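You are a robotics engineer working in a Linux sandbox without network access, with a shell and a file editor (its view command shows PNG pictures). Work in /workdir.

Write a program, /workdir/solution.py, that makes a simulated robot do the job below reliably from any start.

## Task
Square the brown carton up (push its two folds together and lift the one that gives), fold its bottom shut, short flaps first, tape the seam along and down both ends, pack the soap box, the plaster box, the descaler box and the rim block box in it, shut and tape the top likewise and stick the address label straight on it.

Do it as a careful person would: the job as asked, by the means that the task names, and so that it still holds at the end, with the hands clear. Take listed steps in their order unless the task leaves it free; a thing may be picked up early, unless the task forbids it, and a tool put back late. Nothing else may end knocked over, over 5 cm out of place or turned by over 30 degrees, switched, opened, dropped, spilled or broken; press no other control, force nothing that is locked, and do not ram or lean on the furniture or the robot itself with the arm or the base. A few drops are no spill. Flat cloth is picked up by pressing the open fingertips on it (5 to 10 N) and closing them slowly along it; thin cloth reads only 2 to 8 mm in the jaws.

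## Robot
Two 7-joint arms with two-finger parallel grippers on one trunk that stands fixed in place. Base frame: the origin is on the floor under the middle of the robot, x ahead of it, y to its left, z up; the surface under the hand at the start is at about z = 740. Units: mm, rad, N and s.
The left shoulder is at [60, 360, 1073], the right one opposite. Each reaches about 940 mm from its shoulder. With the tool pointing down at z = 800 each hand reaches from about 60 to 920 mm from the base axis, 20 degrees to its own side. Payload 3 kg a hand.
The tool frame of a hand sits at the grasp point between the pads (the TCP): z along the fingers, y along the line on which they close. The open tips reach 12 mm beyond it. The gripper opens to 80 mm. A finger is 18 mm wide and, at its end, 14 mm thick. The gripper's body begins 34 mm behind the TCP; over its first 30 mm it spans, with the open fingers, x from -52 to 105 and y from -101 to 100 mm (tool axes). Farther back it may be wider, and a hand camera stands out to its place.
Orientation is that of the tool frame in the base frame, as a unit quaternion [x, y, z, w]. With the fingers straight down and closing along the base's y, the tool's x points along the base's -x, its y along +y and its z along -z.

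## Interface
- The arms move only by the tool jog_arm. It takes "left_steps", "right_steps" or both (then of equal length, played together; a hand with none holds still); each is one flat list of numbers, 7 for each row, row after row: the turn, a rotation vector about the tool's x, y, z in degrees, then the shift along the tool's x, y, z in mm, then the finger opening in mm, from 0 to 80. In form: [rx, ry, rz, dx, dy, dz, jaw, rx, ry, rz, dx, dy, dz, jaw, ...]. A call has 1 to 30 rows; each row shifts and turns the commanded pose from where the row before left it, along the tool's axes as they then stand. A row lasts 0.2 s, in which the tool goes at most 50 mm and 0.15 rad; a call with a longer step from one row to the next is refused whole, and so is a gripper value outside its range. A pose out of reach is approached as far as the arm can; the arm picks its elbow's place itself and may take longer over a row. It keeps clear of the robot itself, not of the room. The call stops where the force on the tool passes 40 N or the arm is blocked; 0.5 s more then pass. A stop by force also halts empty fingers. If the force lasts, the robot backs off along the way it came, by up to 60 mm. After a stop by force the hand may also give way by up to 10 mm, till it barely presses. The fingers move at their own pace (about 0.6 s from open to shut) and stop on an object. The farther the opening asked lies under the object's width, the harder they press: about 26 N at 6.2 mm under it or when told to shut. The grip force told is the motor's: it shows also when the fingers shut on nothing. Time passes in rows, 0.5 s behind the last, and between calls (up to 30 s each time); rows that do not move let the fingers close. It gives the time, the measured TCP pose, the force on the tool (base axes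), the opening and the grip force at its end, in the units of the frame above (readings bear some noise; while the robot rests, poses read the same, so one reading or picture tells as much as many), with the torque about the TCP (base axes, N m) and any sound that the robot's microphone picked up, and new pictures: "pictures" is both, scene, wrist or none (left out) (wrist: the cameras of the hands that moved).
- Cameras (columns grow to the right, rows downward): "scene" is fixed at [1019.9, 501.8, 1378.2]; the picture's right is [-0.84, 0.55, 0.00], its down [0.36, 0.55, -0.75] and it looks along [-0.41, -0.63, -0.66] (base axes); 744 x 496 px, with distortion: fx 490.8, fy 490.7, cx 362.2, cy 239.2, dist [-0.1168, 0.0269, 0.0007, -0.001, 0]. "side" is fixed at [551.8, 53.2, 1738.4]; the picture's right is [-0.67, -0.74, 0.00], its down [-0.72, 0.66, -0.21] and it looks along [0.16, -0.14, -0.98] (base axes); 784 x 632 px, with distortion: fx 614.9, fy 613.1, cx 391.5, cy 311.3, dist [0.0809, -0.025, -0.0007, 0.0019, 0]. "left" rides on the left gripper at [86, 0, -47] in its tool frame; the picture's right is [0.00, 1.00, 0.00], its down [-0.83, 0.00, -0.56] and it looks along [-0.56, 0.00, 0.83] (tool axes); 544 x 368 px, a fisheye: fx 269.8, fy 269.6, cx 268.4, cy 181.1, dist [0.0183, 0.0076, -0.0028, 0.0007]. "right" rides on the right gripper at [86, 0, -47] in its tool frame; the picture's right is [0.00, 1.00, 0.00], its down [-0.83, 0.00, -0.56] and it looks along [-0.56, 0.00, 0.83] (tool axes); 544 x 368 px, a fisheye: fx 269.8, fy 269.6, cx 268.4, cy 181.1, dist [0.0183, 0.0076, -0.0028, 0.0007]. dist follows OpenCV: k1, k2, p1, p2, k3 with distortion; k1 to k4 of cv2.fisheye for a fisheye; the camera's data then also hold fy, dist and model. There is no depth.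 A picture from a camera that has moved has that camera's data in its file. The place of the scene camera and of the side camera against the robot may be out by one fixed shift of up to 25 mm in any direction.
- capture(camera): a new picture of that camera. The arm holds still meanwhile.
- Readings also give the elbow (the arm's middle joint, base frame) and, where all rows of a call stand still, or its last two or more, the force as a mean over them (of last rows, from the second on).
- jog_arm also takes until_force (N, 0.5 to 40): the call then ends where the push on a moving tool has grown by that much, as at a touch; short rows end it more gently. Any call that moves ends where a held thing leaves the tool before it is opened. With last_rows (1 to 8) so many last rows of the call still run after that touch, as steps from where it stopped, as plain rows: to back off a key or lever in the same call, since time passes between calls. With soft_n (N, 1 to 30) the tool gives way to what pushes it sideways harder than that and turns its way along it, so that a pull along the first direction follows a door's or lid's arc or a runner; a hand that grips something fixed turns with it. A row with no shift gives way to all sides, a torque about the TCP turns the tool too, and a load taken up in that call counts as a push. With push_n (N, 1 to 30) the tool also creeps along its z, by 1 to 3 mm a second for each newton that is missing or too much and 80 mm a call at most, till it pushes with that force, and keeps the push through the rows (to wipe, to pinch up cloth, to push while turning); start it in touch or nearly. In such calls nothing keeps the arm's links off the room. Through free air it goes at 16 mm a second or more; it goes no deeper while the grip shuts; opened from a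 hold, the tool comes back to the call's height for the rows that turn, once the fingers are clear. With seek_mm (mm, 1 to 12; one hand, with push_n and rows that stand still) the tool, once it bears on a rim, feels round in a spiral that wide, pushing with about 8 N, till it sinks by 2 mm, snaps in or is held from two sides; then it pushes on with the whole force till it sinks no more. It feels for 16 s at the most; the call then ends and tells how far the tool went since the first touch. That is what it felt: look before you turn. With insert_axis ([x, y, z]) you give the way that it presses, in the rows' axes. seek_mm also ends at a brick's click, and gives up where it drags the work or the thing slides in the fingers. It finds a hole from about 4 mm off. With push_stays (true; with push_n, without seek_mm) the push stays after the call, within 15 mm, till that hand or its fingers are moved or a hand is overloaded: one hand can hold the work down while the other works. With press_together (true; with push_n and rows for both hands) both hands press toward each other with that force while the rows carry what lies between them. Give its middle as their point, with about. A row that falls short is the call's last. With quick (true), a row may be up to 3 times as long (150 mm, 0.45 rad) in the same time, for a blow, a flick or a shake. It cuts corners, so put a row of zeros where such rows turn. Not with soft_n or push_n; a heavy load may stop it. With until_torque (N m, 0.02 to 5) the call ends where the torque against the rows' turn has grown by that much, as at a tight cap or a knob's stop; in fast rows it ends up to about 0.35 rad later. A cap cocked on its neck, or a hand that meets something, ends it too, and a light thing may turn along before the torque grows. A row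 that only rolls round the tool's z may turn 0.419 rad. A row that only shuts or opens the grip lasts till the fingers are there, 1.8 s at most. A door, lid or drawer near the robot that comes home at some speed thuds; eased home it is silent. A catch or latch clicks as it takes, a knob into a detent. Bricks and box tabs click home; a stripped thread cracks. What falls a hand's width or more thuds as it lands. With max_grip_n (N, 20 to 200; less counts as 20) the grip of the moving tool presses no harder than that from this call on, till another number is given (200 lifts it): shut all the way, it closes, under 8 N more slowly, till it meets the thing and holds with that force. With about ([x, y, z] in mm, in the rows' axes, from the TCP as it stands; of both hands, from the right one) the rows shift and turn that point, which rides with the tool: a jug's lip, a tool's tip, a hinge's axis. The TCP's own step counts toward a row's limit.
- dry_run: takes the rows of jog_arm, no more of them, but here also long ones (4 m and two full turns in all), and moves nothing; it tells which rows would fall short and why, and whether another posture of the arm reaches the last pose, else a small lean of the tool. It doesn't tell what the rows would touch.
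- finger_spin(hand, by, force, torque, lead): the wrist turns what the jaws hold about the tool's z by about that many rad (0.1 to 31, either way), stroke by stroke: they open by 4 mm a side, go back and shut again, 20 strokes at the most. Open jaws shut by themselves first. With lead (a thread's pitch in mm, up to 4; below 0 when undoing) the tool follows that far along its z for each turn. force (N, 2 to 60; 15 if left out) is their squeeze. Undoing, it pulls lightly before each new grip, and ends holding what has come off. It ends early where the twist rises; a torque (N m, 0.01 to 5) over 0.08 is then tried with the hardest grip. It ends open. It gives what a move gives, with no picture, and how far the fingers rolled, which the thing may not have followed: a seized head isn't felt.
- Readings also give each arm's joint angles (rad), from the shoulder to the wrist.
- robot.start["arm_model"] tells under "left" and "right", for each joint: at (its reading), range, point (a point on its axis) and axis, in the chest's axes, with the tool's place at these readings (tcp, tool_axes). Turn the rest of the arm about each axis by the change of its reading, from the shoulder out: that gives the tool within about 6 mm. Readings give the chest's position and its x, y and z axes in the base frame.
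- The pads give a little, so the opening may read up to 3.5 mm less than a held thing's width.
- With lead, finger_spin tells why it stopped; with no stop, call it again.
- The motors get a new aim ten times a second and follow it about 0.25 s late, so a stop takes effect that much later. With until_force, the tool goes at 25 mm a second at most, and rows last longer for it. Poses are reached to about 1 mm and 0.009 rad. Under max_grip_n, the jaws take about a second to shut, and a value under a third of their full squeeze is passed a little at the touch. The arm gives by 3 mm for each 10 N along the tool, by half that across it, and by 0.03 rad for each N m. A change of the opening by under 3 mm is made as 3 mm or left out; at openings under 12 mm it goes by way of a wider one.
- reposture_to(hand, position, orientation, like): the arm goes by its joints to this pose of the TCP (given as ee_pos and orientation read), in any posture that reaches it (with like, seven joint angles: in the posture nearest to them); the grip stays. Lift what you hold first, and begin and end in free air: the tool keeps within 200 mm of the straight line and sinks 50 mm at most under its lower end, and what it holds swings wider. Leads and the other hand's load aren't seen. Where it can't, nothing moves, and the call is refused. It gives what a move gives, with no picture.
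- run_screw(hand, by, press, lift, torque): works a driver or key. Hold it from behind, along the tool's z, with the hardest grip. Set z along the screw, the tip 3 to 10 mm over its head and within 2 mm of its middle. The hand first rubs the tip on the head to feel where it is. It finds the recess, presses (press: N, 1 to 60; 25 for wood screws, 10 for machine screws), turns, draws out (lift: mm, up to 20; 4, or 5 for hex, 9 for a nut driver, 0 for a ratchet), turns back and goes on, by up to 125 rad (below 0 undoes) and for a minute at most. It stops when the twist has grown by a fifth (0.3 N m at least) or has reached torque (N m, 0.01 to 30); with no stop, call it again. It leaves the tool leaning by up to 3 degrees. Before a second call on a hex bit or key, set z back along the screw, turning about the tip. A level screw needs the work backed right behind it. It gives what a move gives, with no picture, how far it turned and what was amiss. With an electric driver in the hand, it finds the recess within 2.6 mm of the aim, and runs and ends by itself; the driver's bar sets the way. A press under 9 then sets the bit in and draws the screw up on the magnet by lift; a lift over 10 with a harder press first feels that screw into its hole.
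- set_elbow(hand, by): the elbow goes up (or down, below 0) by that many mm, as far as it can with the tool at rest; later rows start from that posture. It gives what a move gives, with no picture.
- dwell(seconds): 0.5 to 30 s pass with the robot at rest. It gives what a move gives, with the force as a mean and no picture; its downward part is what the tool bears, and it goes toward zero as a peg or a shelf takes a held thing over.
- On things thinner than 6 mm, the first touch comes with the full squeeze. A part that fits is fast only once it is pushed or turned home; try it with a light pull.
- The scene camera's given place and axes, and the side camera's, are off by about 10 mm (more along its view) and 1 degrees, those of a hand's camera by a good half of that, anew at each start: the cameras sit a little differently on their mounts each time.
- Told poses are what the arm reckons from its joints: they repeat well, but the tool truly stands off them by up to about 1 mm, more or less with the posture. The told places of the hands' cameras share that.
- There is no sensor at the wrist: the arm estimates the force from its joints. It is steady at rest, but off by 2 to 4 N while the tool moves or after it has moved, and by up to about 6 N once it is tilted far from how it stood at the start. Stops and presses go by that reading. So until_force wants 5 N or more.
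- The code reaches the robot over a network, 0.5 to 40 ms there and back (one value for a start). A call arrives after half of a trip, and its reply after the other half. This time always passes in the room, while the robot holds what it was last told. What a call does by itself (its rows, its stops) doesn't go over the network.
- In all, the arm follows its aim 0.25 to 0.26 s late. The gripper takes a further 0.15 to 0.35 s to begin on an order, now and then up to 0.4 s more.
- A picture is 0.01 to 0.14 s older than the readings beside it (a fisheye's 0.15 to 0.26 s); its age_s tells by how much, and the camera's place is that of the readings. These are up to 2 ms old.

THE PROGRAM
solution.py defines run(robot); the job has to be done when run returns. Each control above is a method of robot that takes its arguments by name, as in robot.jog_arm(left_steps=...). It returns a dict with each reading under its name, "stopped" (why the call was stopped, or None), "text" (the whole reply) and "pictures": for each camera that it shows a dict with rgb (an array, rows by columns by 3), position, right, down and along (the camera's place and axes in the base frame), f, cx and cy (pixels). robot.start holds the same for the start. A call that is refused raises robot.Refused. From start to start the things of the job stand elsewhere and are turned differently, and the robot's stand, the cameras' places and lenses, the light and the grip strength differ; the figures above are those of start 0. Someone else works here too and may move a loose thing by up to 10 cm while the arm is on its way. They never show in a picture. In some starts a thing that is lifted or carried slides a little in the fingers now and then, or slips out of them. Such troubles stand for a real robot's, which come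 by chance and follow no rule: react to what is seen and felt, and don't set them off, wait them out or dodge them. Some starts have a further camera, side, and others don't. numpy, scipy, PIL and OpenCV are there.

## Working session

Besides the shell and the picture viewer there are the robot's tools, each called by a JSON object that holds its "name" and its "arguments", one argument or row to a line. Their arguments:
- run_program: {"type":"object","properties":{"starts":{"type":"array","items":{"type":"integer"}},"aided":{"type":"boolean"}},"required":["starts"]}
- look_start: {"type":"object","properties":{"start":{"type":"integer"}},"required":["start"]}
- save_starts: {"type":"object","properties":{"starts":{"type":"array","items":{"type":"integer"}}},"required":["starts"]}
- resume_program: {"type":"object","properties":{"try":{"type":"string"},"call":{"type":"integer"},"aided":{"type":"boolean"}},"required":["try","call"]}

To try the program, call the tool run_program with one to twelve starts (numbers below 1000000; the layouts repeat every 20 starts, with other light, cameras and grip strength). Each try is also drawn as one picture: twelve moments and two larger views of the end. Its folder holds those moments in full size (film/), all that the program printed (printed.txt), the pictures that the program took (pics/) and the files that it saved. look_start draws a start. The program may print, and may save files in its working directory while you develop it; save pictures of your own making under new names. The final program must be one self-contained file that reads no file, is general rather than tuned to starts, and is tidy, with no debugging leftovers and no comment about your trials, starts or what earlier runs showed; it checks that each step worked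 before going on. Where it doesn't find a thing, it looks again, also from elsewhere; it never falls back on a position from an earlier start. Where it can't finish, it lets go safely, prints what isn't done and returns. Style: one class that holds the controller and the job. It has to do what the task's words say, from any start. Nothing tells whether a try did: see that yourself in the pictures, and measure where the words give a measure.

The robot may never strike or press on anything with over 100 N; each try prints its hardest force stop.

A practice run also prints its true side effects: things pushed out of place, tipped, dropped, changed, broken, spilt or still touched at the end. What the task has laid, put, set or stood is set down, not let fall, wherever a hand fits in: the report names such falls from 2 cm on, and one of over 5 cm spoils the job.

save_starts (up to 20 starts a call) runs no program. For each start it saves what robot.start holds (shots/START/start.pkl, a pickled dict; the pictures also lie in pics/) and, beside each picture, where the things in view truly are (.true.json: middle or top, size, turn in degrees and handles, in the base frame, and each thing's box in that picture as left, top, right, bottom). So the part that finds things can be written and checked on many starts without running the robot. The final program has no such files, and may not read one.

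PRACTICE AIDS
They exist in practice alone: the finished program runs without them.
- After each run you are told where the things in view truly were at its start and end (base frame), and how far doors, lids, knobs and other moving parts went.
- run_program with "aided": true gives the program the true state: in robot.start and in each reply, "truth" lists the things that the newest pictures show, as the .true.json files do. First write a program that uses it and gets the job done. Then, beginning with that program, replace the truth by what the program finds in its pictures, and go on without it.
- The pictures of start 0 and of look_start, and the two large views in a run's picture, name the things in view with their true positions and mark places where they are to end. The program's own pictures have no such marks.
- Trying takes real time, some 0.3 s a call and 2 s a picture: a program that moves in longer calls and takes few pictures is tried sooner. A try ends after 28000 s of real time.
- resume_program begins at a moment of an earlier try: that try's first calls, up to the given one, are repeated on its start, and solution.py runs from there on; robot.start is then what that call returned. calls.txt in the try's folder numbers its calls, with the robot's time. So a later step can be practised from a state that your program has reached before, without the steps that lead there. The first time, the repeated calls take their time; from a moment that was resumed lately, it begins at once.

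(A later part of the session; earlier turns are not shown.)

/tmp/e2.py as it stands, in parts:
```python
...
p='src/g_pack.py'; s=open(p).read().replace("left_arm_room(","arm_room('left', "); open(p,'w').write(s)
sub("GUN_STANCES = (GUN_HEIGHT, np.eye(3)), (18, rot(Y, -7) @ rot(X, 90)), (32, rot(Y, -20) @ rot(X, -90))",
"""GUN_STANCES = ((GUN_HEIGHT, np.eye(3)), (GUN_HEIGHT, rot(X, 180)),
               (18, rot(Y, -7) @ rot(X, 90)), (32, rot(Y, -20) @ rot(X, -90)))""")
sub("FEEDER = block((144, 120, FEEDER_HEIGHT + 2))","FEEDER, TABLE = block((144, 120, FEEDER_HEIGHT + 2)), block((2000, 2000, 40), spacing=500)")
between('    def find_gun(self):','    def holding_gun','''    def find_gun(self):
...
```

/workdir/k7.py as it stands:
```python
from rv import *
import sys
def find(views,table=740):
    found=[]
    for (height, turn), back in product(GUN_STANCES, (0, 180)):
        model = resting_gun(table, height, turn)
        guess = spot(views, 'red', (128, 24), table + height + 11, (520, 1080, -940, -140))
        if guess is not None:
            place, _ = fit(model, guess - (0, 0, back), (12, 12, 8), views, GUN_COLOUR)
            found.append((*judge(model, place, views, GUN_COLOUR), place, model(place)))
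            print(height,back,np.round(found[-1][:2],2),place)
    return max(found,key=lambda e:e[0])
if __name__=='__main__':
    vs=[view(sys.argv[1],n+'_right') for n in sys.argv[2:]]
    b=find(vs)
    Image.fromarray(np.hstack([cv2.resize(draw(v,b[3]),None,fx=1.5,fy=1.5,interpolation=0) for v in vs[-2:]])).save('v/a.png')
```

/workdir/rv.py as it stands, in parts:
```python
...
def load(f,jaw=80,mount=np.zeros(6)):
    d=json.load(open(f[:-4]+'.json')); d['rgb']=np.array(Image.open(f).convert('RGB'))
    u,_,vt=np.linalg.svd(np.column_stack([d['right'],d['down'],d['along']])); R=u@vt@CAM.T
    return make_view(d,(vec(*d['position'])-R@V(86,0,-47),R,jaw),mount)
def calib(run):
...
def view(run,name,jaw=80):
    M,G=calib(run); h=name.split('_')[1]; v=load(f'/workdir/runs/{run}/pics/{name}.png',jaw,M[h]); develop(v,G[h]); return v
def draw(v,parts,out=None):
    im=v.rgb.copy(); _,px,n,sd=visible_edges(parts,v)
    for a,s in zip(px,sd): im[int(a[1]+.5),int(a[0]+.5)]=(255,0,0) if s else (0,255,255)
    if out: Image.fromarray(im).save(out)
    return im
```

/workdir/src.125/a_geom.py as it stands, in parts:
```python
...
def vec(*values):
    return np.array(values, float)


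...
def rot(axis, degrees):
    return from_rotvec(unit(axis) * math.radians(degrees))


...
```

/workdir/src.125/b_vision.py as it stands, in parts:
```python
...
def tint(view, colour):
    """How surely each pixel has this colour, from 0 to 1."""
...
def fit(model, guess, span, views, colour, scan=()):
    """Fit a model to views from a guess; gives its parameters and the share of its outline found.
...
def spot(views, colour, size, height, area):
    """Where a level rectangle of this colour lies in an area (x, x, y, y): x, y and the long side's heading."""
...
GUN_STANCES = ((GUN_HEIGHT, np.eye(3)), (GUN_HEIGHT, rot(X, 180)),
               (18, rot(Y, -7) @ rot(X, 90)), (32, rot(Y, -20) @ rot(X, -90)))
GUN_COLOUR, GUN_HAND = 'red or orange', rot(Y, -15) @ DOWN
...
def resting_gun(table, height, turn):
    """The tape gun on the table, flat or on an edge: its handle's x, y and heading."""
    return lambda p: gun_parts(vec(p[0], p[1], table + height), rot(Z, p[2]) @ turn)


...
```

```bash
cd /workdir; cat > k20.py <<'E'
from k7 import *
run='129_start465'
ims=[]
for a,b,c in ((116,118,120),(133,135,137),(150,152,154)):
    vs=[view(run,f'{n}_right') for n in (a,b)]
    B=find(vs); place=B[2]
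    v=view(run,f'{c}_right',60)
    m=resting_gun(740,*GUN_STANCES[0])
    close,share=fit(m,place,(8,8,3),[v],GUN_COLOUR)
    print('close',close,share,'place',place)
    ims.append(np.hstack([draw(v,m(place)),draw(v,m(close)),cv2.cvtColor((255*tint(v,GUN_COLOUR)).astype(np.uint8),cv2.COLOR_GRAY2RGB)]))
Image.fromarray(np.vstack(ims)).save('v/a.png')
E
python3 k20.py; python3 -c "
from rv import *
print(calib('129_start465'))"
```

```text
29 0 [290.86   0.81] [ 704.56 -617.17   10.02]
29 180 [-28.27   0.3 ] [ 703.75 -617.35 -169.67]
29 0 [-60.52   0.26] [ 703.75 -617.28   10.35]
29 180 [-34.42   0.28] [ 703.86 -617.35 -169.83]
18 0 [-89.64   0.19] [ 697.42 -624.1    12.02]
18 180 [-99.03   0.16] [ 711.95 -620.76 -168.38]
32 0 [-119.25    0.21] [ 702.13 -614.83   23.76]
32 180 [-127.17    0.15] [ 697.39 -621.53 -172.82]
close [ 715.99 -615.17    9.13] 0.7 place [ 704.56 -617.17   10.02]
29 0 [294.23   0.82] [ 704.58 -617.05   10.08]
29 180 [-26.61   0.29] [ 703.56 -617.18 -170.26]
29 0 [-59.55   0.25] [ 703.74 -617.23   10.13]
29 180 [-30.53   0.28] [ 703.49 -617.22 -170.  ]
18 0 [-83.53   0.21] [ 702.66 -622.8     9.75]
18 180 [-103.26    0.15] [ 713.01 -623.32 -174.95]
32 0 [-110.81    0.21] [ 703.17 -615.69   23.81]
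32 180 [-125.81    0.14] [ 697.3  -621.23 -173.12]
close [ 715.82 -615.18    9.12] 0.7 place [ 704.58 -617.05   10.08]
29 0 [281.91   0.79] [ 704.28 -616.88   10.03]
29 180 [-31.2    0.29] [ 703.41 -617.03 -169.98]
29 0 [-63.18   0.24] [ 703.5  -617.01   10.19]
29 180 [-39.31   0.27] [ 703.66 -616.92 -170.  ]
18 0 [-78.1    0.23] [ 702.87 -622.94   10.01]
18 180 [-107.9     0.15] [ 712.97 -623.11 -174.61]
32 0 [-119.71    0.2 ] [ 702.3  -614.38   23.92]
32 180 [-128.      0.14] [ 697.44 -621.44 -172.92]
close [ 714.75 -614.8     9.91] 0.7251908396946565 place [ 704.28 -616.88   10.03]
({'left': array([ 0.14,  0.28, -0.15, -3.38, 10.4 ,  0.03]), 'right': array([ 0.6 , -0.1 ,  0.67,  1.2 , -5.77,  6.04])}, {'left': array([-0.16,  0.17,  4.97], dtype=float32), 'right': array([-0.16,  0.18,  4.92], dtype=float32)})
```

View /workdir/v/a.png

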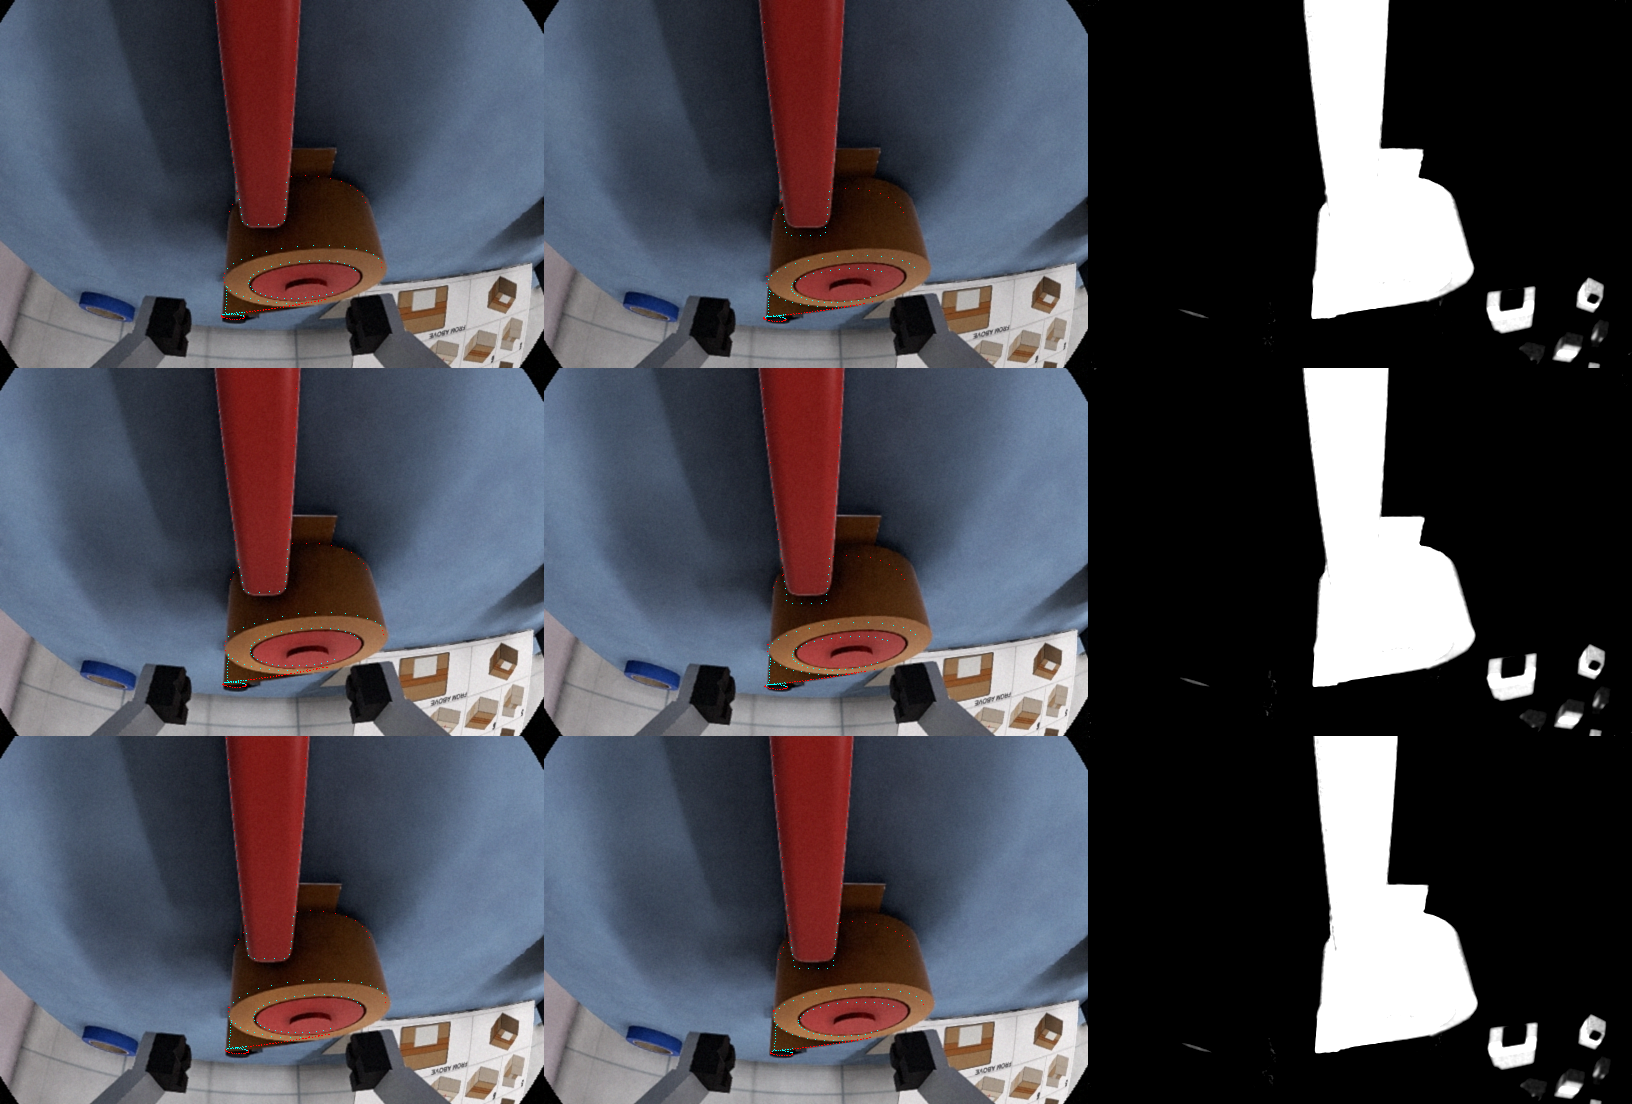

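```bash
cd /workdir; nproc; cat > k21.py <<'E'
from rv import *
import sys
from multiprocessing import Pool
def triples(run):
    fs=sorted(glob.glob(f'runs/{run}/pics/*_right.json'),key=lambda f:int(os.path.basename(f).split('_')[0])); P=[vec(*json.load(open(f))['position']) for f in fs]; N=[os.path.basename(f)[:-5] for f in fs]
    out=[]
    for i in range(len(fs)-2):
        if abs(P[i][2]-1071)<12 and abs(P[i][1]+450)<25 and abs(P[i+1][1]+590)<25 and P[i+2][2]<900: out.append(N[i:i+3])
    return out
def one(run):
    res=[]
    m=resting_gun(740,*GUN_STANCES[0])
    for a,b,c in triples(run):
        vs=[view(run,n) for n in (a,b)]
        guess=spot(vs,'red',(128,24),740+29+11,(520,1080,-940,-140))
        if guess is None: continue
        place=max((fit(m,guess-(0,0,back),(12,12,8),vs,GUN_COLOUR) for back in (0,180)),key=lambda e:e[1])[0]
        v=view(run,c,60)
        c1,s1=fit(m,place,(8,8,3),[v],GUN_COLOUR)
        c2,s2=fit(m,place,(2,4,2),[v],GUN_COLOUR)
        sh=[]
        for d in ((15,0,0),(-15,0,0),(30,0,0),(-30,0,0),(60,0,0),(-60,0,0),(0,12,0),(0,-12,0),(0,30,0),(0,0,10)):
            g=place+rot(Z,place[2])@vec(*d); sh.append(fit(m,g,(2,4,2),[v],GUN_COLOUR)[1])
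        res.append(f'{run[4:]} {c[:3]} old {np.round(c1-place,1)} {s1:.2f} new {np.round(c2-place,1)} {s2:.2f} shifted {np.round(sh,2)}')
    return res
runs=[os.path.basename(p) for p in sorted(glob.glob('runs/12[569]_start*'))]
with Pool(4) as p:
    for r in p.imap(one,runs):
        for l in r[:2]: print(l)
E
OMP_NUM_THREADS=1 python3 k21.py
```

```text
2
start400 132 old [1.1 0.7 0. ] 0.75 new [1.  0.6 0.1] 0.75 shifted [0.67 0.28 0.21 0.23 0.13 0.1  0.55 0.48 0.42 0.47]
start400 291 old [ 1.5  0.1 -0.1] 0.74 new [ 1.3  0.1 -0.1] 0.74 shifted [0.66 0.26 0.21 0.24 0.13 0.1  0.55 0.56 0.41 0.45]
start401 131 old [1.8 0.6 0.1] 0.73 new [1.7 0.6 0.1] 0.73 shifted [0.65 0.26 0.2  0.26 0.13 0.07 0.51 0.47 0.42 0.49]
start401 438 old [2.3 0.6 0.1] 0.73 new [2.  0.6 0.1] 0.73 shifted [0.65 0.27 0.19 0.26 0.15 0.09 0.5  0.5  0.43 0.49]
start402 119 old [1.4 0.7 0.1] 0.80 new [1.3 0.7 0.1] 0.80 shifted [0.69 0.3  0.23 0.25 0.13 0.13 0.55 0.51 0.4  0.4 ]
start402 457 old [1.8 0.4 0.1] 0.81 new [1.7 0.4 0.1] 0.81 shifted [0.69 0.3  0.23 0.24 0.13 0.14 0.57 0.51 0.38 0.43]
start403 119 old [ 5.5  1.  -0.1] 0.68 new [3.8 0.7 0.2] 0.72 shifted [0.59 0.28 0.21 0.15 0.11 0.1  0.51 0.52 0.39 0.47]
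start403 423 old [3.4 0.5 0.1] 0.73 new [2.7 0.4 0.2] 0.75 shifted [0.47 0.27 0.18 0.16 0.1  0.08 0.46 0.52 0.41 0.49]
start404 120 old [ 4.6  0.7 -0.1] 0.70 new [2.8 0.4 0.2] 0.72 shifted [0.61 0.26 0.19 0.22 0.11 0.09 0.49 0.54 0.41 0.47]
start404 398 old [3.7 0.3 0.1] 0.69 new [2.7 0.1 0.2] 0.73 shifted [0.61 0.25 0.19 0.2  0.13 0.09 0.5  0.56 0.41 0.47]
start405 120 old [4.3 1.2 0.2] 0.78 new [3.3 1.1 0.3] 0.80 shifted [0.64 0.26 0.2  0.15 0.09 0.1  0.57 0.65 0.43 0.47]
start405 418 old [5.7 1.5 0.3] 0.80 new [3.5 1.1 0.8] 0.84 shifted [0.65 0.24 0.21 0.14 0.09 0.08 0.51 0.64 0.45 0.52]
start406 133 old [ 3.5  0.9 -0.2] 0.74 new [ 3.2  0.3 -0. ] 0.75 shifted [0.61 0.26 0.19 0.21 0.11 0.07 0.5  0.54 0.41 0.46]
start406 442 old [ 6.9  0.8 -0.9] 0.67 new [3.5 0.6 0.1] 0.75 shifted [0.58 0.25 0.22 0.15 0.12 0.08 0.56 0.55 0.42 0.47]
start407 120 old [ 0.5  0.3 -0. ] 0.72 new [ 0.4  0.2 -0.1] 0.72 shifted [0.61 0.28 0.21 0.27 0.11 0.12 0.5  0.59 0.51 0.42]
start407 417 old [0.3 0.7 0.2] 0.73 new [0.3 0.6 0.1] 0.73 shifted [0.63 0.29 0.22 0.26 0.13 0.1  0.5  0.59 0.49 0.44]
start408 133 old [0.1 1.4 0.1] 0.76 new [-0.2  1.3  0.2] 0.77 shifted [0.64 0.28 0.2  0.23 0.11 0.1  0.57 0.6  0.46 0.46]
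start408 435 old [0.  0.8 0.1] 0.77 new [-0.2  0.7  0. ] 0.78 shifted [0.65 0.26 0.22 0.23 0.12 0.1  0.55 0.59 0.47 0.5 ]
start409 136 old [1.  0.1 0. ] 0.73 new [ 0.8  0.  -0. ] 0.73 shifted [0.61 0.25 0.19 0.2  0.12 0.07 0.53 0.55 0.49 0.5 ]
start409 438 old [ 0.8 -0.   0.2] 0.73 new [ 0.8 -0.   0.2] 0.73 shifted [0.63 0.25 0.15 0.21 0.12 0.07 0.53 0.58 0.45 0.47]
start420 119 old [ 5.1  1.1 -0.4] 0.68 new [3.9 0.5 0.1] 0.76 shifted [0.59 0.27 0.19 0.24 0.1  0.08 0.54 0.57 0.41 0.45]
start420 277 old [ 4.8  1.  -0.3] 0.69 new [ 4.3  0.9 -0.1] 0.69 shifted [0.61 0.27 0.21 0.24 0.1  0.1  0.51 0.58 0.44 0.45]
start421 119 old [ 2.4 -0.   0.3] 0.72 new [ 2.3 -0.1  0.3] 0.73 shifted [0.5  0.25 0.2  0.24 0.13 0.08 0.44 0.57 0.43 0.49]
start421 427 old [2.  0.2 0.3] 0.73 new [2.1 0.3 0.3] 0.73 shifted [0.51 0.26 0.19 0.24 0.12 0.08 0.52 0.57 0.42 0.49]
start422 120 old [ 3.3  1.2 -0.2] 0.66 new [ 2.  1. -0.] 0.70 shifted [0.61 0.25 0.18 0.24 0.11 0.09 0.54 0.5  0.41 0.45]
start422 459 old [ 1.7  0.8 -0.1] 0.68 new [-0.1  0.4  0.7] 0.72 shifted [0.58 0.25 0.16 0.24 0.11 0.08 0.56 0.53 0.42 0.47]
start423 120 old [ 1.9  0.1 -0. ] 0.75 new [1.6 0.1 0. ] 0.76 shifted [0.61 0.24 0.17 0.22 0.09 0.08 0.52 0.59 0.45 0.48]
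start423 431 old [ 2. -0.  0.] 0.76 new [ 1.8 -0.1  0. ] 0.76 shifted [0.61 0.25 0.18 0.23 0.1  0.08 0.57 0.61 0.46 0.51]
start424 118 old [ 8.   1.8 -0.1] 0.69 new [4.7 1.3 0.1] 0.76 shifted [0.62 0.24 0.19 0.16 0.08 0.09 0.46 0.57 0.41 0.46]
start424 398 old [ 8.2  2.1 -0.2] 0.68 new [4.9 1.7 0.2] 0.76 shifted [0.61 0.26 0.19 0.16 0.08 0.11 0.47 0.56 0.39 0.47]
start425 136 old [ 1.9 -0.1  0. ] 0.76 new [ 1.7 -0.2 -0. ] 0.75 shifted [0.45 0.26 0.2  0.22 0.11 0.1  0.56 0.62 0.45 0.5 ]
start425 427 old [ 1.7 -0.4  0.2] 0.75 new [ 1.5 -0.4  0.2] 0.75 shifted [0.56 0.25 0.21 0.17 0.11 0.08 0.45 0.58 0.43 0.49]
start426 136 old [2.  0.2 0.4] 0.84 new [1.9 0.1 0.4] 0.85 shifted [0.67 0.26 0.22 0.21 0.1  0.1  0.58 0.63 0.42 0.44]
start426 473 old [1.6 0.3 0.4] 0.81 new [1.4 0.2 0.4] 0.81 shifted [0.64 0.26 0.21 0.25 0.12 0.1  0.59 0.6  0.42 0.47]
start427 119 old [0.8 0.9 0.2] 0.79 new [0.7 0.9 0.1] 0.79 shifted [0.66 0.28 0.22 0.24 0.12 0.1  0.57 0.5  0.42 0.45]
start427 434 old [0.7 0.8 0.2] 0.80 new [0.6 0.8 0.2] 0.80 shifted [0.67 0.26 0.23 0.23 0.12 0.1  0.61 0.51 0.42 0.44]
start440 131 old [2.5 0.  0.1] 0.74 new [ 2.4 -0.   0.1] 0.74 shifted [0.67 0.27 0.21 0.25 0.14 0.1  0.55 0.63 0.42 0.45]
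start440 434 old [2.5 0.  0.2] 0.78 new [ 2.4 -0.   0.1] 0.78 shifted [0.65 0.28 0.23 0.17 0.14 0.11 0.5  0.67 0.44 0.46]
start441 120 old [ 3.3  0.2 -0.2] 0.72 new [ 2.1 -0.1  0.3] 0.83 shifted [0.64 0.23 0.21 0.15 0.09 0.07 0.55 0.62 0.48 0.49]
start441 486 old [2.3 0.1 0.4] 0.79 new [2.1 0.1 0.4] 0.79 shifted [0.66 0.24 0.21 0.17 0.1  0.07 0.54 0.6  0.46 0.5 ]
start442 119 old [ 1.5 -0.2  0.1] 0.74 new [ 1.4 -0.2  0. ] 0.74 shifted [0.62 0.25 0.19 0.24 0.09 0.07 0.48 0.6  0.56 0.55]
start442 409 old [ 1.4 -0.1  0.2] 0.76 new [ 1.1 -0.2  0.3] 0.76 shifted [0.6  0.25 0.19 0.24 0.11 0.07 0.49 0.59 0.54 0.54]
start443 120 old [1.8 0.1 0.1] 0.73 new [ 1.6 -0.   0.1] 0.73 shifted [0.63 0.25 0.21 0.2  0.11 0.09 0.56 0.6  0.41 0.45]
start444 119 old [4.2 0.3 0.2] 0.73 new [3.9 0.3 0.2] 0.73 shifted [0.67 0.28 0.2  0.25 0.14 0.13 0.49 0.54 0.38 0.48]
start444 403 old [4.1 0.3 0.4] 0.73 new [3.9 0.2 0.4] 0.73 shifted [0.56 0.32 0.21 0.25 0.14 0.11 0.48 0.54 0.38 0.47]
start445 134 old [ 3.8  1.  -0.3] 0.69 new [ 2.7  0.8 -0.1] 0.69 shifted [0.63 0.28 0.22 0.21 0.12 0.09 0.54 0.45 0.41 0.44]
start445 425 old [ 4.   0.9 -0.1] 0.70 new [2.6 0.6 0.1] 0.71 shifted [0.64 0.27 0.21 0.15 0.12 0.1  0.52 0.45 0.39 0.46]
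start446 120 old [ 4.3  1.1 -0.3] 0.69 new [2.6 0.5 0. ] 0.72 shifted [0.66 0.29 0.23 0.21 0.13 0.1  0.53 0.48 0.38 0.41]
start446 414 old [ 6.7  0.8 -0.9] 0.65 new [ 3.9  0.8 -0.1] 0.72 shifted [0.64 0.27 0.2  0.16 0.14 0.1  0.52 0.51 0.38 0.43]
start447 134 old [ 0.1 -0.1  0.1] 0.78 new [ 0.  -0.1  0.1] 0.78 shifted [0.63 0.25 0.16 0.22 0.09 0.08 0.61 0.62 0.47 0.52]
start447 426 old [ 0.4 -0.2  0.1] 0.81 new [ 0.1 -0.2  0.1] 0.82 shifted [0.67 0.25 0.22 0.21 0.11 0.08 0.6  0.57 0.47 0.45]
start448 134 old [2.4 0.1 0.4] 0.75 new [2.1 0.  0.4] 0.75 shifted [0.62 0.27 0.2  0.23 0.11 0.1  0.53 0.57 0.41 0.47]
start448 440 old [2.  0.2 0.3] 0.76 new [1.9 0.2 0.3] 0.75 shifted [0.63 0.27 0.21 0.24 0.13 0.11 0.54 0.54 0.43 0.48]
start460 119 old [ 0.5  0.  -0. ] 0.71 new [ 0.4 -0.  -0. ] 0.72 shifted [0.63 0.26 0.19 0.28 0.11 0.11 0.5  0.53 0.5  0.45]
start460 422 old [ 0.7 -0.2  0. ] 0.72 new [ 0.7 -0.2 -0. ] 0.71 shifted [0.62 0.26 0.2  0.27 0.11 0.08 0.51 0.53 0.44 0.47]
start465 120 old [11.4  2.  -0.9] 0.70 new [4.5 2.1 1.8] 0.71 shifted [0.7  0.25 0.32 0.14 0.1  0.09 0.47 0.47 0.42 0.45]
start465 137 old [11.2  1.9 -1. ] 0.70 new [4.3 2.2 1.7] 0.67 shifted [0.69 0.25 0.3  0.14 0.11 0.1  0.46 0.57 0.42 0.43]
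start480 133 old [ 7.1  1.2 -0.4] 0.65 new [2.8 1.2 1.6] 0.59 shifted [0.61 0.26 0.19 0.16 0.11 0.07 0.41 0.48 0.34 0.44]
start480 439 old [ 8.3  1.  -1.1] 0.63 new [2.6 1.2 1.7] 0.60 shifted [0.64 0.26 0.18 0.16 0.11 0.08 0.45 0.44 0.36 0.45]
```

```bash
cd /workdir; ls shots | tr '\n' ' '; ls shots/3 shots/3/pics; python3 -c "
import json,glob
for s in range(9):
    T={}
    for f in glob.glob(f'shots/{s}/pics/*.true.json'):
        d=json.load(open(f))
        for t in (d if isinstance(d,list) else d.get('things',d)): T[t['name']]=t
    print(s,{n:(t.get('centre'),t.get('yaw')) for n,t in T.items() if 'box' in n or 'label' in n})
print({n:(t.get('centre'),t.get('size')) for n,t in T.items()})
"
```

```text
0 1 10 11 12 13 14 15 16 17 18 19 2 3 4 5 6 7 8 9 shots/3:
pics
start.pkl

shots/3/pics:
000_left.json
000_left.png
000_left.true.json
000_right.json
000_right.png
000_right.true.json
000_scene.json
000_scene.png
000_scene.true.json
000_side.json
000_side.png
000_side.true.json
0 {'soap box': ([728.0, 57.0, 755.0], -89.0), 'plaster box': ([777.0, 214.0, 753.0], -114.0), 'descaler box': ([619.0, 26.0, 757.0], -101.0), 'rim block box': ([644.0, 204.0, 756.0], -86.0), 'address label': ([892.0, 103.0, 815.0], -102.0)}
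1 {'soap box': ([816.0, 4.0, 755.0], -110.0), 'plaster box': ([777.0, 166.0, 753.0], -106.0), 'descaler box': ([682.0, 33.0, 757.0], -87.0), 'rim block box': ([655.0, 186.0, 756.0], -81.0), 'address label': ([916.0, 106.0, 815.0], -103.0), 'label feeder': ([942.0, 100.0, 777.0], -103.0)}
2 {'soap box': ([763.0, 38.0, 755.0], -92.0), 'plaster box': ([769.0, 169.0, 753.0], -94.0), 'descaler box': ([665.0, 27.0, 757.0], -92.0), 'rim block box': ([687.0, 199.0, 756.0], -78.0), 'address label': ([855.0, 139.0, 815.0], -94.0)}
3 {'soap box': ([785.0, 3.0, 755.0], -68.0), 'plaster box': ([767.0, 138.0, 753.0], -103.0), 'descaler box': ([666.0, 27.0, 757.0], -90.0), 'rim block box': ([640.0, 200.0, 756.0], -115.0), 'address label': ([895.0, 99.0, 815.0], -88.0), 'label feeder': ([921.0, 100.0, 777.0], -88.0)}
4 {'soap box': ([725.0, 38.0, 755.0], -60.0), 'plaster box': ([792.0, 183.0, 753.0], -109.0), 'descaler box': ([621.0, 26.0, 757.0], -116.0), 'rim block box': ([675.0, 163.0, 756.0], -75.0), 'address label': ([895.0, 44.0, 815.0], -108.0), 'label feeder': ([920.0, 36.0, 777.0], -108.0)}
5 {'soap box': ([765.0, 46.0, 755.0], -81.0), 'plaster box': ([757.0, 210.0, 753.0], -95.0), 'descaler box': ([644.0, 52.0, 757.0], -124.0), 'rim block box': ([666.0, 182.0, 756.0], -79.0), 'address label': ([883.0, 73.0, 815.0], -61.0)}
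6 {'soap box': ([704.0, 48.0, 755.0], -94.0), 'plaster box': ([789.0, 116.0, 753.0], -88.0), 'descaler box': ([613.0, 24.0, 757.0], -91.0), 'rim block box': ([670.0, 204.0, 756.0], -65.0), 'address label': ([897.0, 140.0, 815.0], -66.0), 'label feeder': ([921.0, 150.0, 777.0], -66.0)}
7 {'soap box': ([791.0, 51.0, 755.0], -98.0), 'plaster box': ([790.0, 188.0, 753.0], -75.0), 'descaler box': ([669.0, 31.0, 757.0], -85.0), 'rim block box': ([675.0, 164.0, 756.0], -102.0), 'address label': ([912.0, 109.0, 815.0], -54.0)}
8 {'soap box': ([770.0, 40.0, 755.0], -87.0), 'plaster box': ([770.0, 165.0, 753.0], -94.0), 'descaler box': ([675.0, 40.0, 757.0], -92.0), 'rim block box': ([675.0, 165.0, 756.0], -85.0), 'address label': ([895.0, 70.0, 815.0], -90.0), 'label feeder': ([921.0, 70.0, 777.0], -90.0)}
{'brown carton': ([760.0, -165.0, 742.0], [240.0, 101.0, 4.0]), 'soap box': ([770.0, 40.0, 755.0], [85.0, 54.0, 30.0]), 'brown carton inside': (None, [228.0, 158.0]), 'plaster box': ([770.0, 165.0, 753.0], [90.0, 52.0, 26.0]), 'descaler box': ([675.0, 40.0, 757.0], [80.0, 48.0, 34.0]), 'rim block box': ([675.0, 165.0, 756.0], [88.0, 50.0, 32.0]), 'address label': ([895.0, 70.0, 815.0], [76.0, 114.0, 0.0]), 'brown carton back bottom flap': ([666.0, -335.0, 752.0], None), 'brown carton right bottom flap': ([670.0, -370.0, 745.0], None), 'brown carton back wall': ([760.0, -335.0, 752.0], None), 'brown carton front bottom flap': ([666.0, -165.0, 742.0], None), 'brown carton right wall': ([760.0, -370.0, 745.0], None), 'brown carton left bottom flap': ([670.0, -130.0, 749.0], None), 'brown carton left wall': ([760.0, -130.0, 749.0], None), 'label feeder': ([921.0, 70.0, 777.0], [120.0, 118.0, 75.0]), 'brown carton back top flap': ([854.0, -335.0, 752.0], None)}
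```

```bash
cd /workdir; cat src/d_square.py src/e_flaps.py src/h_label.py
```

```text
    # ------------------------------------------------------------ squaring the carton up

    def find_flat(self):
        """Find the flat carton; if need be it is looked for from further places."""
        views = []
        for places in (((650, -290, 290, 0, -22), (660, -170, 270, -40, -12)),
                       ((560, -400, 260, 0, 0), (700, -400, 270, 0, -28))):
            for x, y, height, yaw, pitch in places:
                self.move(right=looking(x, y, self.table + height, yaw, pitch))
                views += self.look('right')
            self.rest('right')
            guess = spot(views, 'brown', (LENGTH + WIDTH, HEIGHT + 2 * FLAP), self.table + 8, (480, 1020, -620, 100))
            if guess is not None:
                heading = guess[2] - 180
                wall = guess[:2] - WIDTH / 2 * (rot(Z, heading) @ X)[:2]
                self.lying, share = fit(lying_model(self.table), (*wall, heading, 2), (14, 14, 5, 0), views, 'brown')
                if share >= 0.6:
                    return
        raise RuntimeError('the carton is not to be seen lying flat')

    def confirm_flat(self):
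        """From just above its folds: see that there is still card close inside all four of its edges."""
        views, axes = self.look(*HANDS), rot(Z, self.lying[2])
        run, side = np.tile(np.linspace(-1, 1, 21), (2, 1)), np.outer((-1, 1), np.ones(21))
        ring = np.stack([np.vstack([side, run]) * ((LENGTH + WIDTH) / 2 - 9) + WIDTH / 2,
                         np.vstack([run, side]) * (HEIGHT / 2 + FLAP - 9), np.full((4, 21), 8)], axis=-1)
        share, count = seen_share(views, [tint(view, 'brown') for view in views],
                                  vec(*self.lying[:2], self.table) + ring @ axes.T)
        if (share.sum(axis=1) < 0.7 * (count > 0).sum(axis=1)).any():
            raise RuntimeError('the flat carton is no longer there')

    def bring_flat(self):
        """Slide the flat carton, by its side edges, to where both hands reach its folds."""
        goal = vec(660, -176, -90)

        def grip(place, squeeze, height):
            along = rot(Z, place[2]) @ X
            away = np.cross(Z, along)
            wall = vec(place[0], place[1], self.table + height) - 93 * away
            return (touching(wall - (117 - squeeze) * along, rot(away, 4) @ frame(-Z, -along), 50, -9),
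                    touching(wall + (288 - squeeze) * along, rot(away, -14) @ frame(-Z, along), 50, -9))

        for _ in range(4):
            self.find_flat()
            if norm(self.lying[:2] - goal[:2]) < 7 and abs(self.lying[2] - goal[2]) < 2.5:
                return
            self.move(*grip(self.lying, -8, 90))
            self.move(*grip(self.lying, -8, 55))
            self.trim(*HANDS)
            self.confirm_flat()
            self.move(*grip(self.lying, -8, 2), step=10)
            self.move(*grip(self.lying, 4, 2), step=4)
            self.move_both([grip(self.lying[:3] + part * (goal - self.lying[:3]), 4, 2)
                            for part in (0.25, 0.5, 0.75, 1)], step=10, turn=1.5)
            self.move_both([grip(goal, -6, 3), grip(goal, -6, 130)], step=20)
            self.rest(*HANDS)
        raise RuntimeError('the flat carton does not slide into place')

    def square_up(self):
        """Open the carton until it is square, take it between the hands and stand it up, bottom on top."""
        self.bring_flat()
        along = rot(Z, self.lying[2]) @ X
        away = np.cross(Z, along)
        hinge = vec(*self.lying[:2], self.table + BOARD) + LENGTH / 2 * along

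        def tips(side, point, lean, corner=-9):
            return touching(point, rot(away, side * lean) @ frame(-Z, side * along), 50, corner)

        def left(rise, lean, squeeze):
            return tips(-1, hinge + (LENGTH - squeeze) * (sin(rise) * Z - cos(rise) * along), lean)

        def right(rise, lean, squeeze, overlap=6):
            outward, under = cos(rise) * along + sin(rise) * Z, sin(rise) * along - cos(rise) * Z
            point = hinge + (WIDTH - squeeze) * outward
            point = point + rot(away, lean) @ (min(3, rise / 8) * along - overlap * Z)
            if rise > 30:
                point = point + under * max(0, BOARD - (point - hinge) @ under)
            return tips(1, point, lean)

        # Feel the table beside the folds, push the folds together and lift the right one.
        beside = moved(left(0, 5, -9), -BOARD * Z), moved(right(1.9, -5, -9), -3.1 * Z)
        self.move_both([[moved(pose, height * Z) for pose in beside] for height in (90, 55)])
        self.trim(*HANDS)
        self.confirm_flat()
        self.move(*[moved(pose, 6 * Z) for pose in beside], step=8)
        for depth in (3, 5, 7):
            self.move(*[moved(pose, -depth * Z) for pose in beside], step=1)
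            self.note('touch', [(self.pose(h)[0][2] - pose[0][2], self.force(h)[2]) for h, pose in zip(HANDS, beside)])
            if min(self.force(hand)[2] for hand in HANDS) > 6:
                break
        self.move(moved(left(0, 5, -9), -Z), right(1.9, -5, -9), step=3)
        self.note('beside', [(self.pose(h)[0][2] - pose[0][2], self.force(h)[2]) for h, pose in zip(HANDS, beside)])
        self.move(moved(left(0, 5, 11), -Z), right(1.9, -5, 11), step=5)
        self.move([moved(left(0, 5, squeeze), -Z) for squeeze in (11, 11, 10, 3)],
                  [right(6, -4, 11), right(12, 2, 11), right(22, 10, 9), right(36, 15, 2)], step=8)
        views = self.look(*HANDS)
        shut, opened = (judge(lying_model(self.table), np.r_[self.lying[:3], corner], views, 'brown')[0]
                        for corner in (2, 35))
        self.note('pop', shut, opened)
        if opened < shut:
            self.move(moved(left(0, 5, -9), 100 * Z), right(40, 15, -30))
            raise RuntimeError('the folds did not give')

        # Raise the left fold until the carton stands on a short wall, then push it square.
        stages = (12, 42, 17), (25, 48, 19), (38, 54, 22), (52, 58, 28), (64, 62, 35)
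        self.move_both([(left(rise, min(45, 7 + 0.8 * rise), 1), right(other, lean, 1, 8))
                        for rise, other, lean in stages], step=10)
        self.move_both([(left(64, left_lean, 0), right(rise, lean, 1, 6 if rise > 5 else 4))
                        for left_lean, rise, lean in ((55, 45, 32), (68, 28, 27), (80, 12, 22), (90, 4, 20))], step=12)
        middle = hinge + WIDTH / 2 * along + 155 * Z

        def pusher(depth, up=0):
            return tips(-1, middle - (88.5 - depth) * along + up * Z, 90, 0)

        def plate(depth, up=0):
            return touching(middle + (88.5 - depth) * along + up * Z, frame(-along, -away), 80)

        def slant(corner):
            return cos(corner) / sin(corner)

        self.move([pusher(-103, 35), pusher(-164 * slant(63))], step=10)
        self.move(right=[tips(1, hinge + 188 * along + 25 * Z, 25), tips(1, hinge + 192 * along + 110 * Z, 50),
                         plate(-8, 35), plate(101 * slant(63) - 5)], step=15)
        self.move_both([(pusher(-164 * slant(corner)), plate(101 * slant(corner) - 3)) for corner in (70, 80, 90)],
                       step=10)
        self.move(pusher(5), plate(5), step=3)
        if (self.force('right') - self.force('left')) @ along < 8:
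            raise RuntimeError('the carton is not between the hands')

        def carry(point, turned, roll=0):
            tip = point - 83.5 * turned @ along - 9 * sin(roll) * turned @ along
            position, axes, jaw = plate(5)
            return (touching(tip, rot(Z, roll) @ turned @ pusher(5)[1], 50),
                    (point + turned @ (position - middle), turned @ axes, jaw))

        heading, roll = -20, 14
        swing = heading - 90 - self.lying[2]
        start = middle + 30 * Z
        goal = vec(686, -175, self.table + FLAP + HEIGHT / 2 - 1) + 35 * rot(Z, heading) @ X
        self.move_both([carry(start + part * (goal + 62 * Z - start),
                              rot(Z, part * (swing + roll)) @ rot(-along, 90 * part)) for part in np.linspace(0, 1, 7)],
                       step=15, turn=6)
        self.move_both([carry(goal + (62 - 52 * part) * Z, rot(Z, swing + roll * (1 - part)) @ rot(-along, 90),
                              roll * part) for part in (1 / 3, 2 / 3, 1)], step=10)
        holding = carry(goal, rot(Z, swing) @ rot(-along, 90), roll)
        self.move(*holding, step=4)
        out = rot(Z, heading) @ Y
        self.move(moved(holding[0], 15 * out), moved(holding[1], -15 * out), step=5)
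        self.move(moved(holding[0], 30 * out + 150 * Z), moved(holding[1], -30 * out + 150 * Z))
        self.rim, self.lower_flaps = self.table + FLAP + HEIGHT - 0.5, 0
        self.carton = vec(691, -177, heading, 90, 0, 0, 0, 0)

    # ------------------------------------------------------------ folding flaps

    def place(self):
        """The middle of the standing carton's rim, and its directions: to its far end and to its left."""
        along = rot(Z, self.carton[2]) @ X
        return vec(*self.carton[:2], self.rim), along, np.cross(Z, along)

    def locate(self, views, drift=20, flaps=(8, 8, 8, 8), least=0.4):
        """Follow the standing carton, which is known within this drift and its flaps within these angles."""
        model = standing_model(self.rim, self.lower_flaps)
        span = (drift, drift, drift / 3, 2 if self.lower_flaps else drift / 3, *flaps)
        found, share = fit(model, self.carton, span, views, 'brown', [i for i in range(4, 8) if span[i] > 8])
        if share < least:
            raise RuntimeError('the carton is not where it should be')
        self.carton = found

    def review(self):
        """Look at the standing carton afresh, however far its flaps are folded."""
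        self.move(looking(560, 0, self.rim + 200, -45), looking(560, -330, self.rim + 200, 45))
        views, model = self.look(*HANDS), standing_model(self.rim, self.lower_flaps)
        fits = [fit(model, (*self.carton[:4], *flaps), (35, 35, 12, 5, 12, 12, 12, 12), views, 'brown', range(4, 8))[0]
                for flaps in FLAP_STAGES]
        self.carton = max(fits, key=lambda p: judge(model, p, views, 'brown')[0])
        self.locate(views, 8, (10, 10, 10, 10))
        self.rest(*HANDS)

    def misplacement(self):
        """The way from the carton to where the tape gun reaches both of its ends: along it, across it and round."""
        return (WORK_PLACE - self.carton[:3]) @ rot(Z, self.carton[2])

    def straighten(self):
        """Slide the standing carton sideways and round, between both hands, into line with the work place."""
        def clamp(place, depth, up=0):
            along, left, _ = rot(Z, place[2]).T
            point = vec(*place[:2], self.rim - 28 + up) - 55 * along
            return [touching(point + side * (WIDTH / 2 + BOARD - depth) * left,
                             rot(along, -52 * side) @ frame(-Z, side * left), 80, -9) for side in (1, -1)]

        if norm(self.misplacement()[1:] / (13, 4)) < 1:
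            return
        start, goal = self.carton[:3].copy(), WORK_PLACE - self.misplacement()[0] * rot(Z, WORK_PLACE[2]) @ X
        self.rest(*HANDS)
        self.move_both([clamp(start, -50, 170), clamp(start, -35, 40)])
        self.trim(*HANDS)
        self.move(*clamp(start, -10), step=15)
        self.move(*clamp(start, 7), step=3)
        self.move_both([clamp(start + part * (goal - start), 7) for part in (0.5, 1)], step=6, turn=1.5)
        self.move(*clamp(goal, -10), step=5)
        self.move_both([clamp(goal, -35, 40), clamp(goal, -50, 170)], step=25)
        self.carton[:3] = goal
        self.rest(*HANDS)
        self.review()
        if norm(self.misplacement()[1:] / (13, 4)) > 1.4:
            raise RuntimeError('the carton does not slide into place')

    def fold_short_flaps(self):
        """Bend both short flaps far in, each with the inner finger of one hand, so that they stay down."""
        def pose(end, inward, up):
            centre, along, left = self.place()
            lean, jaw = rot(left, -12), 80 if end < 0 else 66
            point = centre + end * (LENGTH / 2 - inward) * along + (up - 4) * Z + end * (jaw / 2 + 14) * lean @ along
            return touching(point + 32 * end * left, rot(along, 6 * end) @ lean @ frame(-Z, -end * left), jaw)

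        def bending(angle):
            if angle <= 90:
                return 46 * sin(angle) - BOARD * cos(angle), 50 * cos(angle) + BOARD * sin(angle)
            lever = 32 - 0.16 * (angle - 90)
            return lever + 14, (lever * cos(angle) + BOARD) / sin(angle) - 0.15 * (angle - 90)

        centre, along, left = self.place()
        self.move((centre + 180 * left - 60 * along + 170 * Z, rot(along, -40) @ frame(-Z, left - along), 80),
                  (centre - 180 * left + 60 * along + 170 * Z, rot(along, 40) @ frame(-Z, -along), 80))
        self.repose('right', RIGHT_ELBOW_OUT)
        self.locate(self.look(*HANDS), 30)
        self.taped = False
        self.move(pose(-1, -20, 125), pose(1, -14, 104))
        self.trim(*HANDS)
        self.locate(self.look(*HANDS), 6)
        self.move(pose(-1, -20, 55), pose(1, -14, 55), step=15)
        self.move_both([(pose(-1, *bending(angle)), pose(1, *bending(angle)))
                        for angle in (10, 30, 60, 90, 110, 120, 134)], step=8)
        self.move_both([(pose(-1, 39, 6), pose(1, 39, 6)), (pose(-1, 20, 45), pose(1, 20, 45)),
                        (pose(-1, -10, 125), pose(1, 0, 104))], step=12)
        self.carton[[5, 7]] = 62
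        self.locate(self.look(*HANDS), 15, (8, 15, 8, 15))
        if self.carton[[5, 7]].min() < 55:
            raise RuntimeError('a short flap springs back too far')

    def fold_long_flaps(self):
        """While the right hand keeps the short flaps down, fold the long ones over them by their edges."""
        def pose(side, inward, up, lean, offset, overlap=0):
            centre, along, left = self.place()
            axes = rot(along, -side * lean) @ frame(-Z, left)
            point = centre + offset * along + side * (WIDTH / 2 - inward) * left + up * Z + overlap * axes[:, 2]
            return touching(point, axes, 80, 9 * side)

        def on_edge(side, angle, press):
            return pose(side, 85 * sin(angle) - BOARD * cos(angle), 85 * cos(angle) + BOARD * sin(angle) - press,
                        np.interp(angle, (15, 80), (90, 58)), -145, 16)

        def keeper(shift, up, jaw=80, sideways=-4):
            centre, along, left = self.place()
            point = centre + shift * along + sideways * left + up * Z
            return touching(point, rot(along, 30) @ frame(-Z, left), jaw, -9)

        def bend(hand, side, first, last):
            self.move(**{hand: [on_edge(side, angle, 4) for angle in np.linspace(first, last, 6)]}, step=5)

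        def land(hand, side):
            angle = self.carton[5 + side] if self.carton[5 + side] > 12 else 0
            self.move(**{hand: on_edge(side, angle, -18)}, step=20)
            self.trim(hand)
            self.move(**{hand: on_edge(side, angle, -2)}, step=5)
            self.move(**{hand: on_edge(side, angle, 4)}, step=2)
            return angle

        centre, along, left = self.place()
        self.move([pose(1, -70, 170, 30, -125), pose(1, -110, 110, 60, -125)])
        if self.carton[6] < 30:
            self.move(right=[(centre - 40 * left + 190 * Z, rot(along, 15) @ frame(-Z, -along), 80),
                             keeper(0, 170, 80, 5)])
            self.locate(self.look(*HANDS), 6, (4, 10, 4, 10))
            self.move(right=[keeper(0, 130, 80, 5), keeper(0, 70)], step=25)
            self.trim('right')
            self.move(right=[keeper(*point) for point in riding_flaps(LENGTH / 2, self.carton[[7, 5]], -8)], step=8)
            self.carton[[5, 7]] = 91
            self.locate(self.look(*HANDS), 15, (6, 0, 6, 0))
            self.move(pose(1, -50, 125, 80, -135))
            bend('left', 1, land('left', 1), 45)
            out = self.aim['right'][1][:, 2]
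            self.move(right=[moved(self.aim['right'], -30 * out), moved(self.aim['right'], -120 * out),
                             pose(-1, -30, 130, 70, -100), on_edge(-1, 0, -25)], step=15)
            bend('left', 1, 52, 86)
            self.move([on_edge(1, angle, 0) for angle in (70, 55, 40)]
                      + [on_edge(1, 30, -50), pose(1, -80, 130, 50, -125)], step=12)
            self.carton[5:] = 88, 40, 88
        else:
            self.move(right=[pose(-1, -60, 170, 45, -100), on_edge(-1, 0, -25)], step=25)
        self.locate(self.look(*HANDS), 12, (6, 6, 12, 6))
        bend('right', -1, land('right', -1), 45)
        bend('right', -1, 52, 86)
        self.move(right=[on_edge(-1, angle, 0) for angle in (70, 55, 40)] + [on_edge(-1, 30, -60)], step=12)
        self.move(right=[pose(-1, -60, 170, 45, -100)])
        self.rest(*HANDS)
        self.review()
        if self.carton[[4, 6]].min() < 28:
            raise RuntimeError('a long flap springs back too far')

    # ------------------------------------------------------------ the label

    def peel_label(self):
        """Pinch the label's free end from the front and peel it off its feeder."""
        def pose(forward, up, jaw):
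            out = rot(Z, self.label[2]) @ X
            point = vec(*self.label[:2], self.table + FEEDER_HEIGHT + up) + (forward + PINCH - LABEL[0] / 2) * out
            return touching(point, frame(out - Z, np.cross(Z, out)), jaw)

        self.look_round('label')
        self.move([pose(-60, 160, 40), pose(-45, 30, 40)])
        self.trim('left')
        close, share = fit(level_model(LABEL, self.table + FEEDER_HEIGHT), self.label, (8, 8, 3), self.look('left'),
                           'white')
        if share < 0.5 or norm(close - self.label) > 6:
            raise RuntimeError('the label is no longer there')
        self.move([pose(-40, 0, 40), pose(0, 0, 40)], step=10, max_grip_n=200)
        self.move([pose(0, 0, 0)] * 2 + [pose(2, 6, 0), pose(3, 10, 0)] + [pose(3, 10, 0)] * 3)
        self.move([pose(4, 20, 0), pose(12, 45, 0), pose(28, 78, 0), pose(22, 115, 0)], step=5)
        self.move(pose(-60, 170, 0), step=15)
        if judge(level_model(LABEL, self.table + FEEDER_HEIGHT), close, self.look('left'), 'white')[1] > 0.4:
            raise RuntimeError('the label stays on its feeder')

    def lay_label(self):
        """Let the label's hanging end down on the left flap, hold it there, lay the rest and press it on."""
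        def pose(x, z, tilt, jaw=0):
            point = centre + x * along + 44 * left + (3 + z) * Z + min(jaw, 4) * (sin(tilt) * along + cos(tilt) * Z)
            return touching(point, frame(cos(tilt) * along - sin(tilt) * Z, left), jaw)

        def finger(x, up, side=38):
            axes = rot(left, -4) @ rot(Z, 20) @ rot(along, 38) @ frame(-Z, left)
            return touching(centre + x * along + side * left + (3 + up) * Z + 47 * axes[:, 1], axes, 80, -9)

        centre, along, left = self.place()
        self.move([pose(-10, 150, 45), pose(0, 110, 45)], [finger(60, 150, -150), finger(60, 50, -70)], step=15)
        self.trim(*HANDS)
        self.move([pose(*point) for point in ((0, 95, 45), (-2, 80, 45), (-8, 70, 45), (-18, 55, 48), (-27, 38, 52))],
                  step=4)
        self.move(right=[finger(50, 20, -20), finger(44, 12)], step=10)
        self.move(right=[finger(44, -4)] * 4, step=4)
        self.move([pose(-30, 24, 60)] + [pose(-30, 24, 60, 14)] * 4, step=4)
        self.move([pose(x, z, 60, 14) for x, z in ((-38, 20), (-50, 20), (-70, 22), (-90, 50))], step=4)
        self.move([pose(-110, 130, 60, 14)])
        self.rest('left')
        for x in (0, -38):
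            self.move(right=[moved(self.aim['right'], 20 * Z), finger(x, 15)], step=10)
            self.move(right=[finger(x, -4)] * 4, step=4)
            self.note('dab', self.force('right'))
        self.move(right=[finger(-38, 25), finger(0, 120, -100)], step=15)
        self.rest('right')
        self.move((centre - 40 * along + 44 * left + 110 * Z, rot(left, -25) @ frame(-Z, left), 80))
        found, share = fit(level_model(LABEL, self.rim + 3), (*(centre + 44 * left)[:2], self.carton[2]),
                           (20, 20, 8), self.look('left'), 'white')
        self.rest('left')
        if share < 0.7 or abs(found[2] - self.carton[2]) > 5:
            raise RuntimeError('the label is not flat and straight')
```

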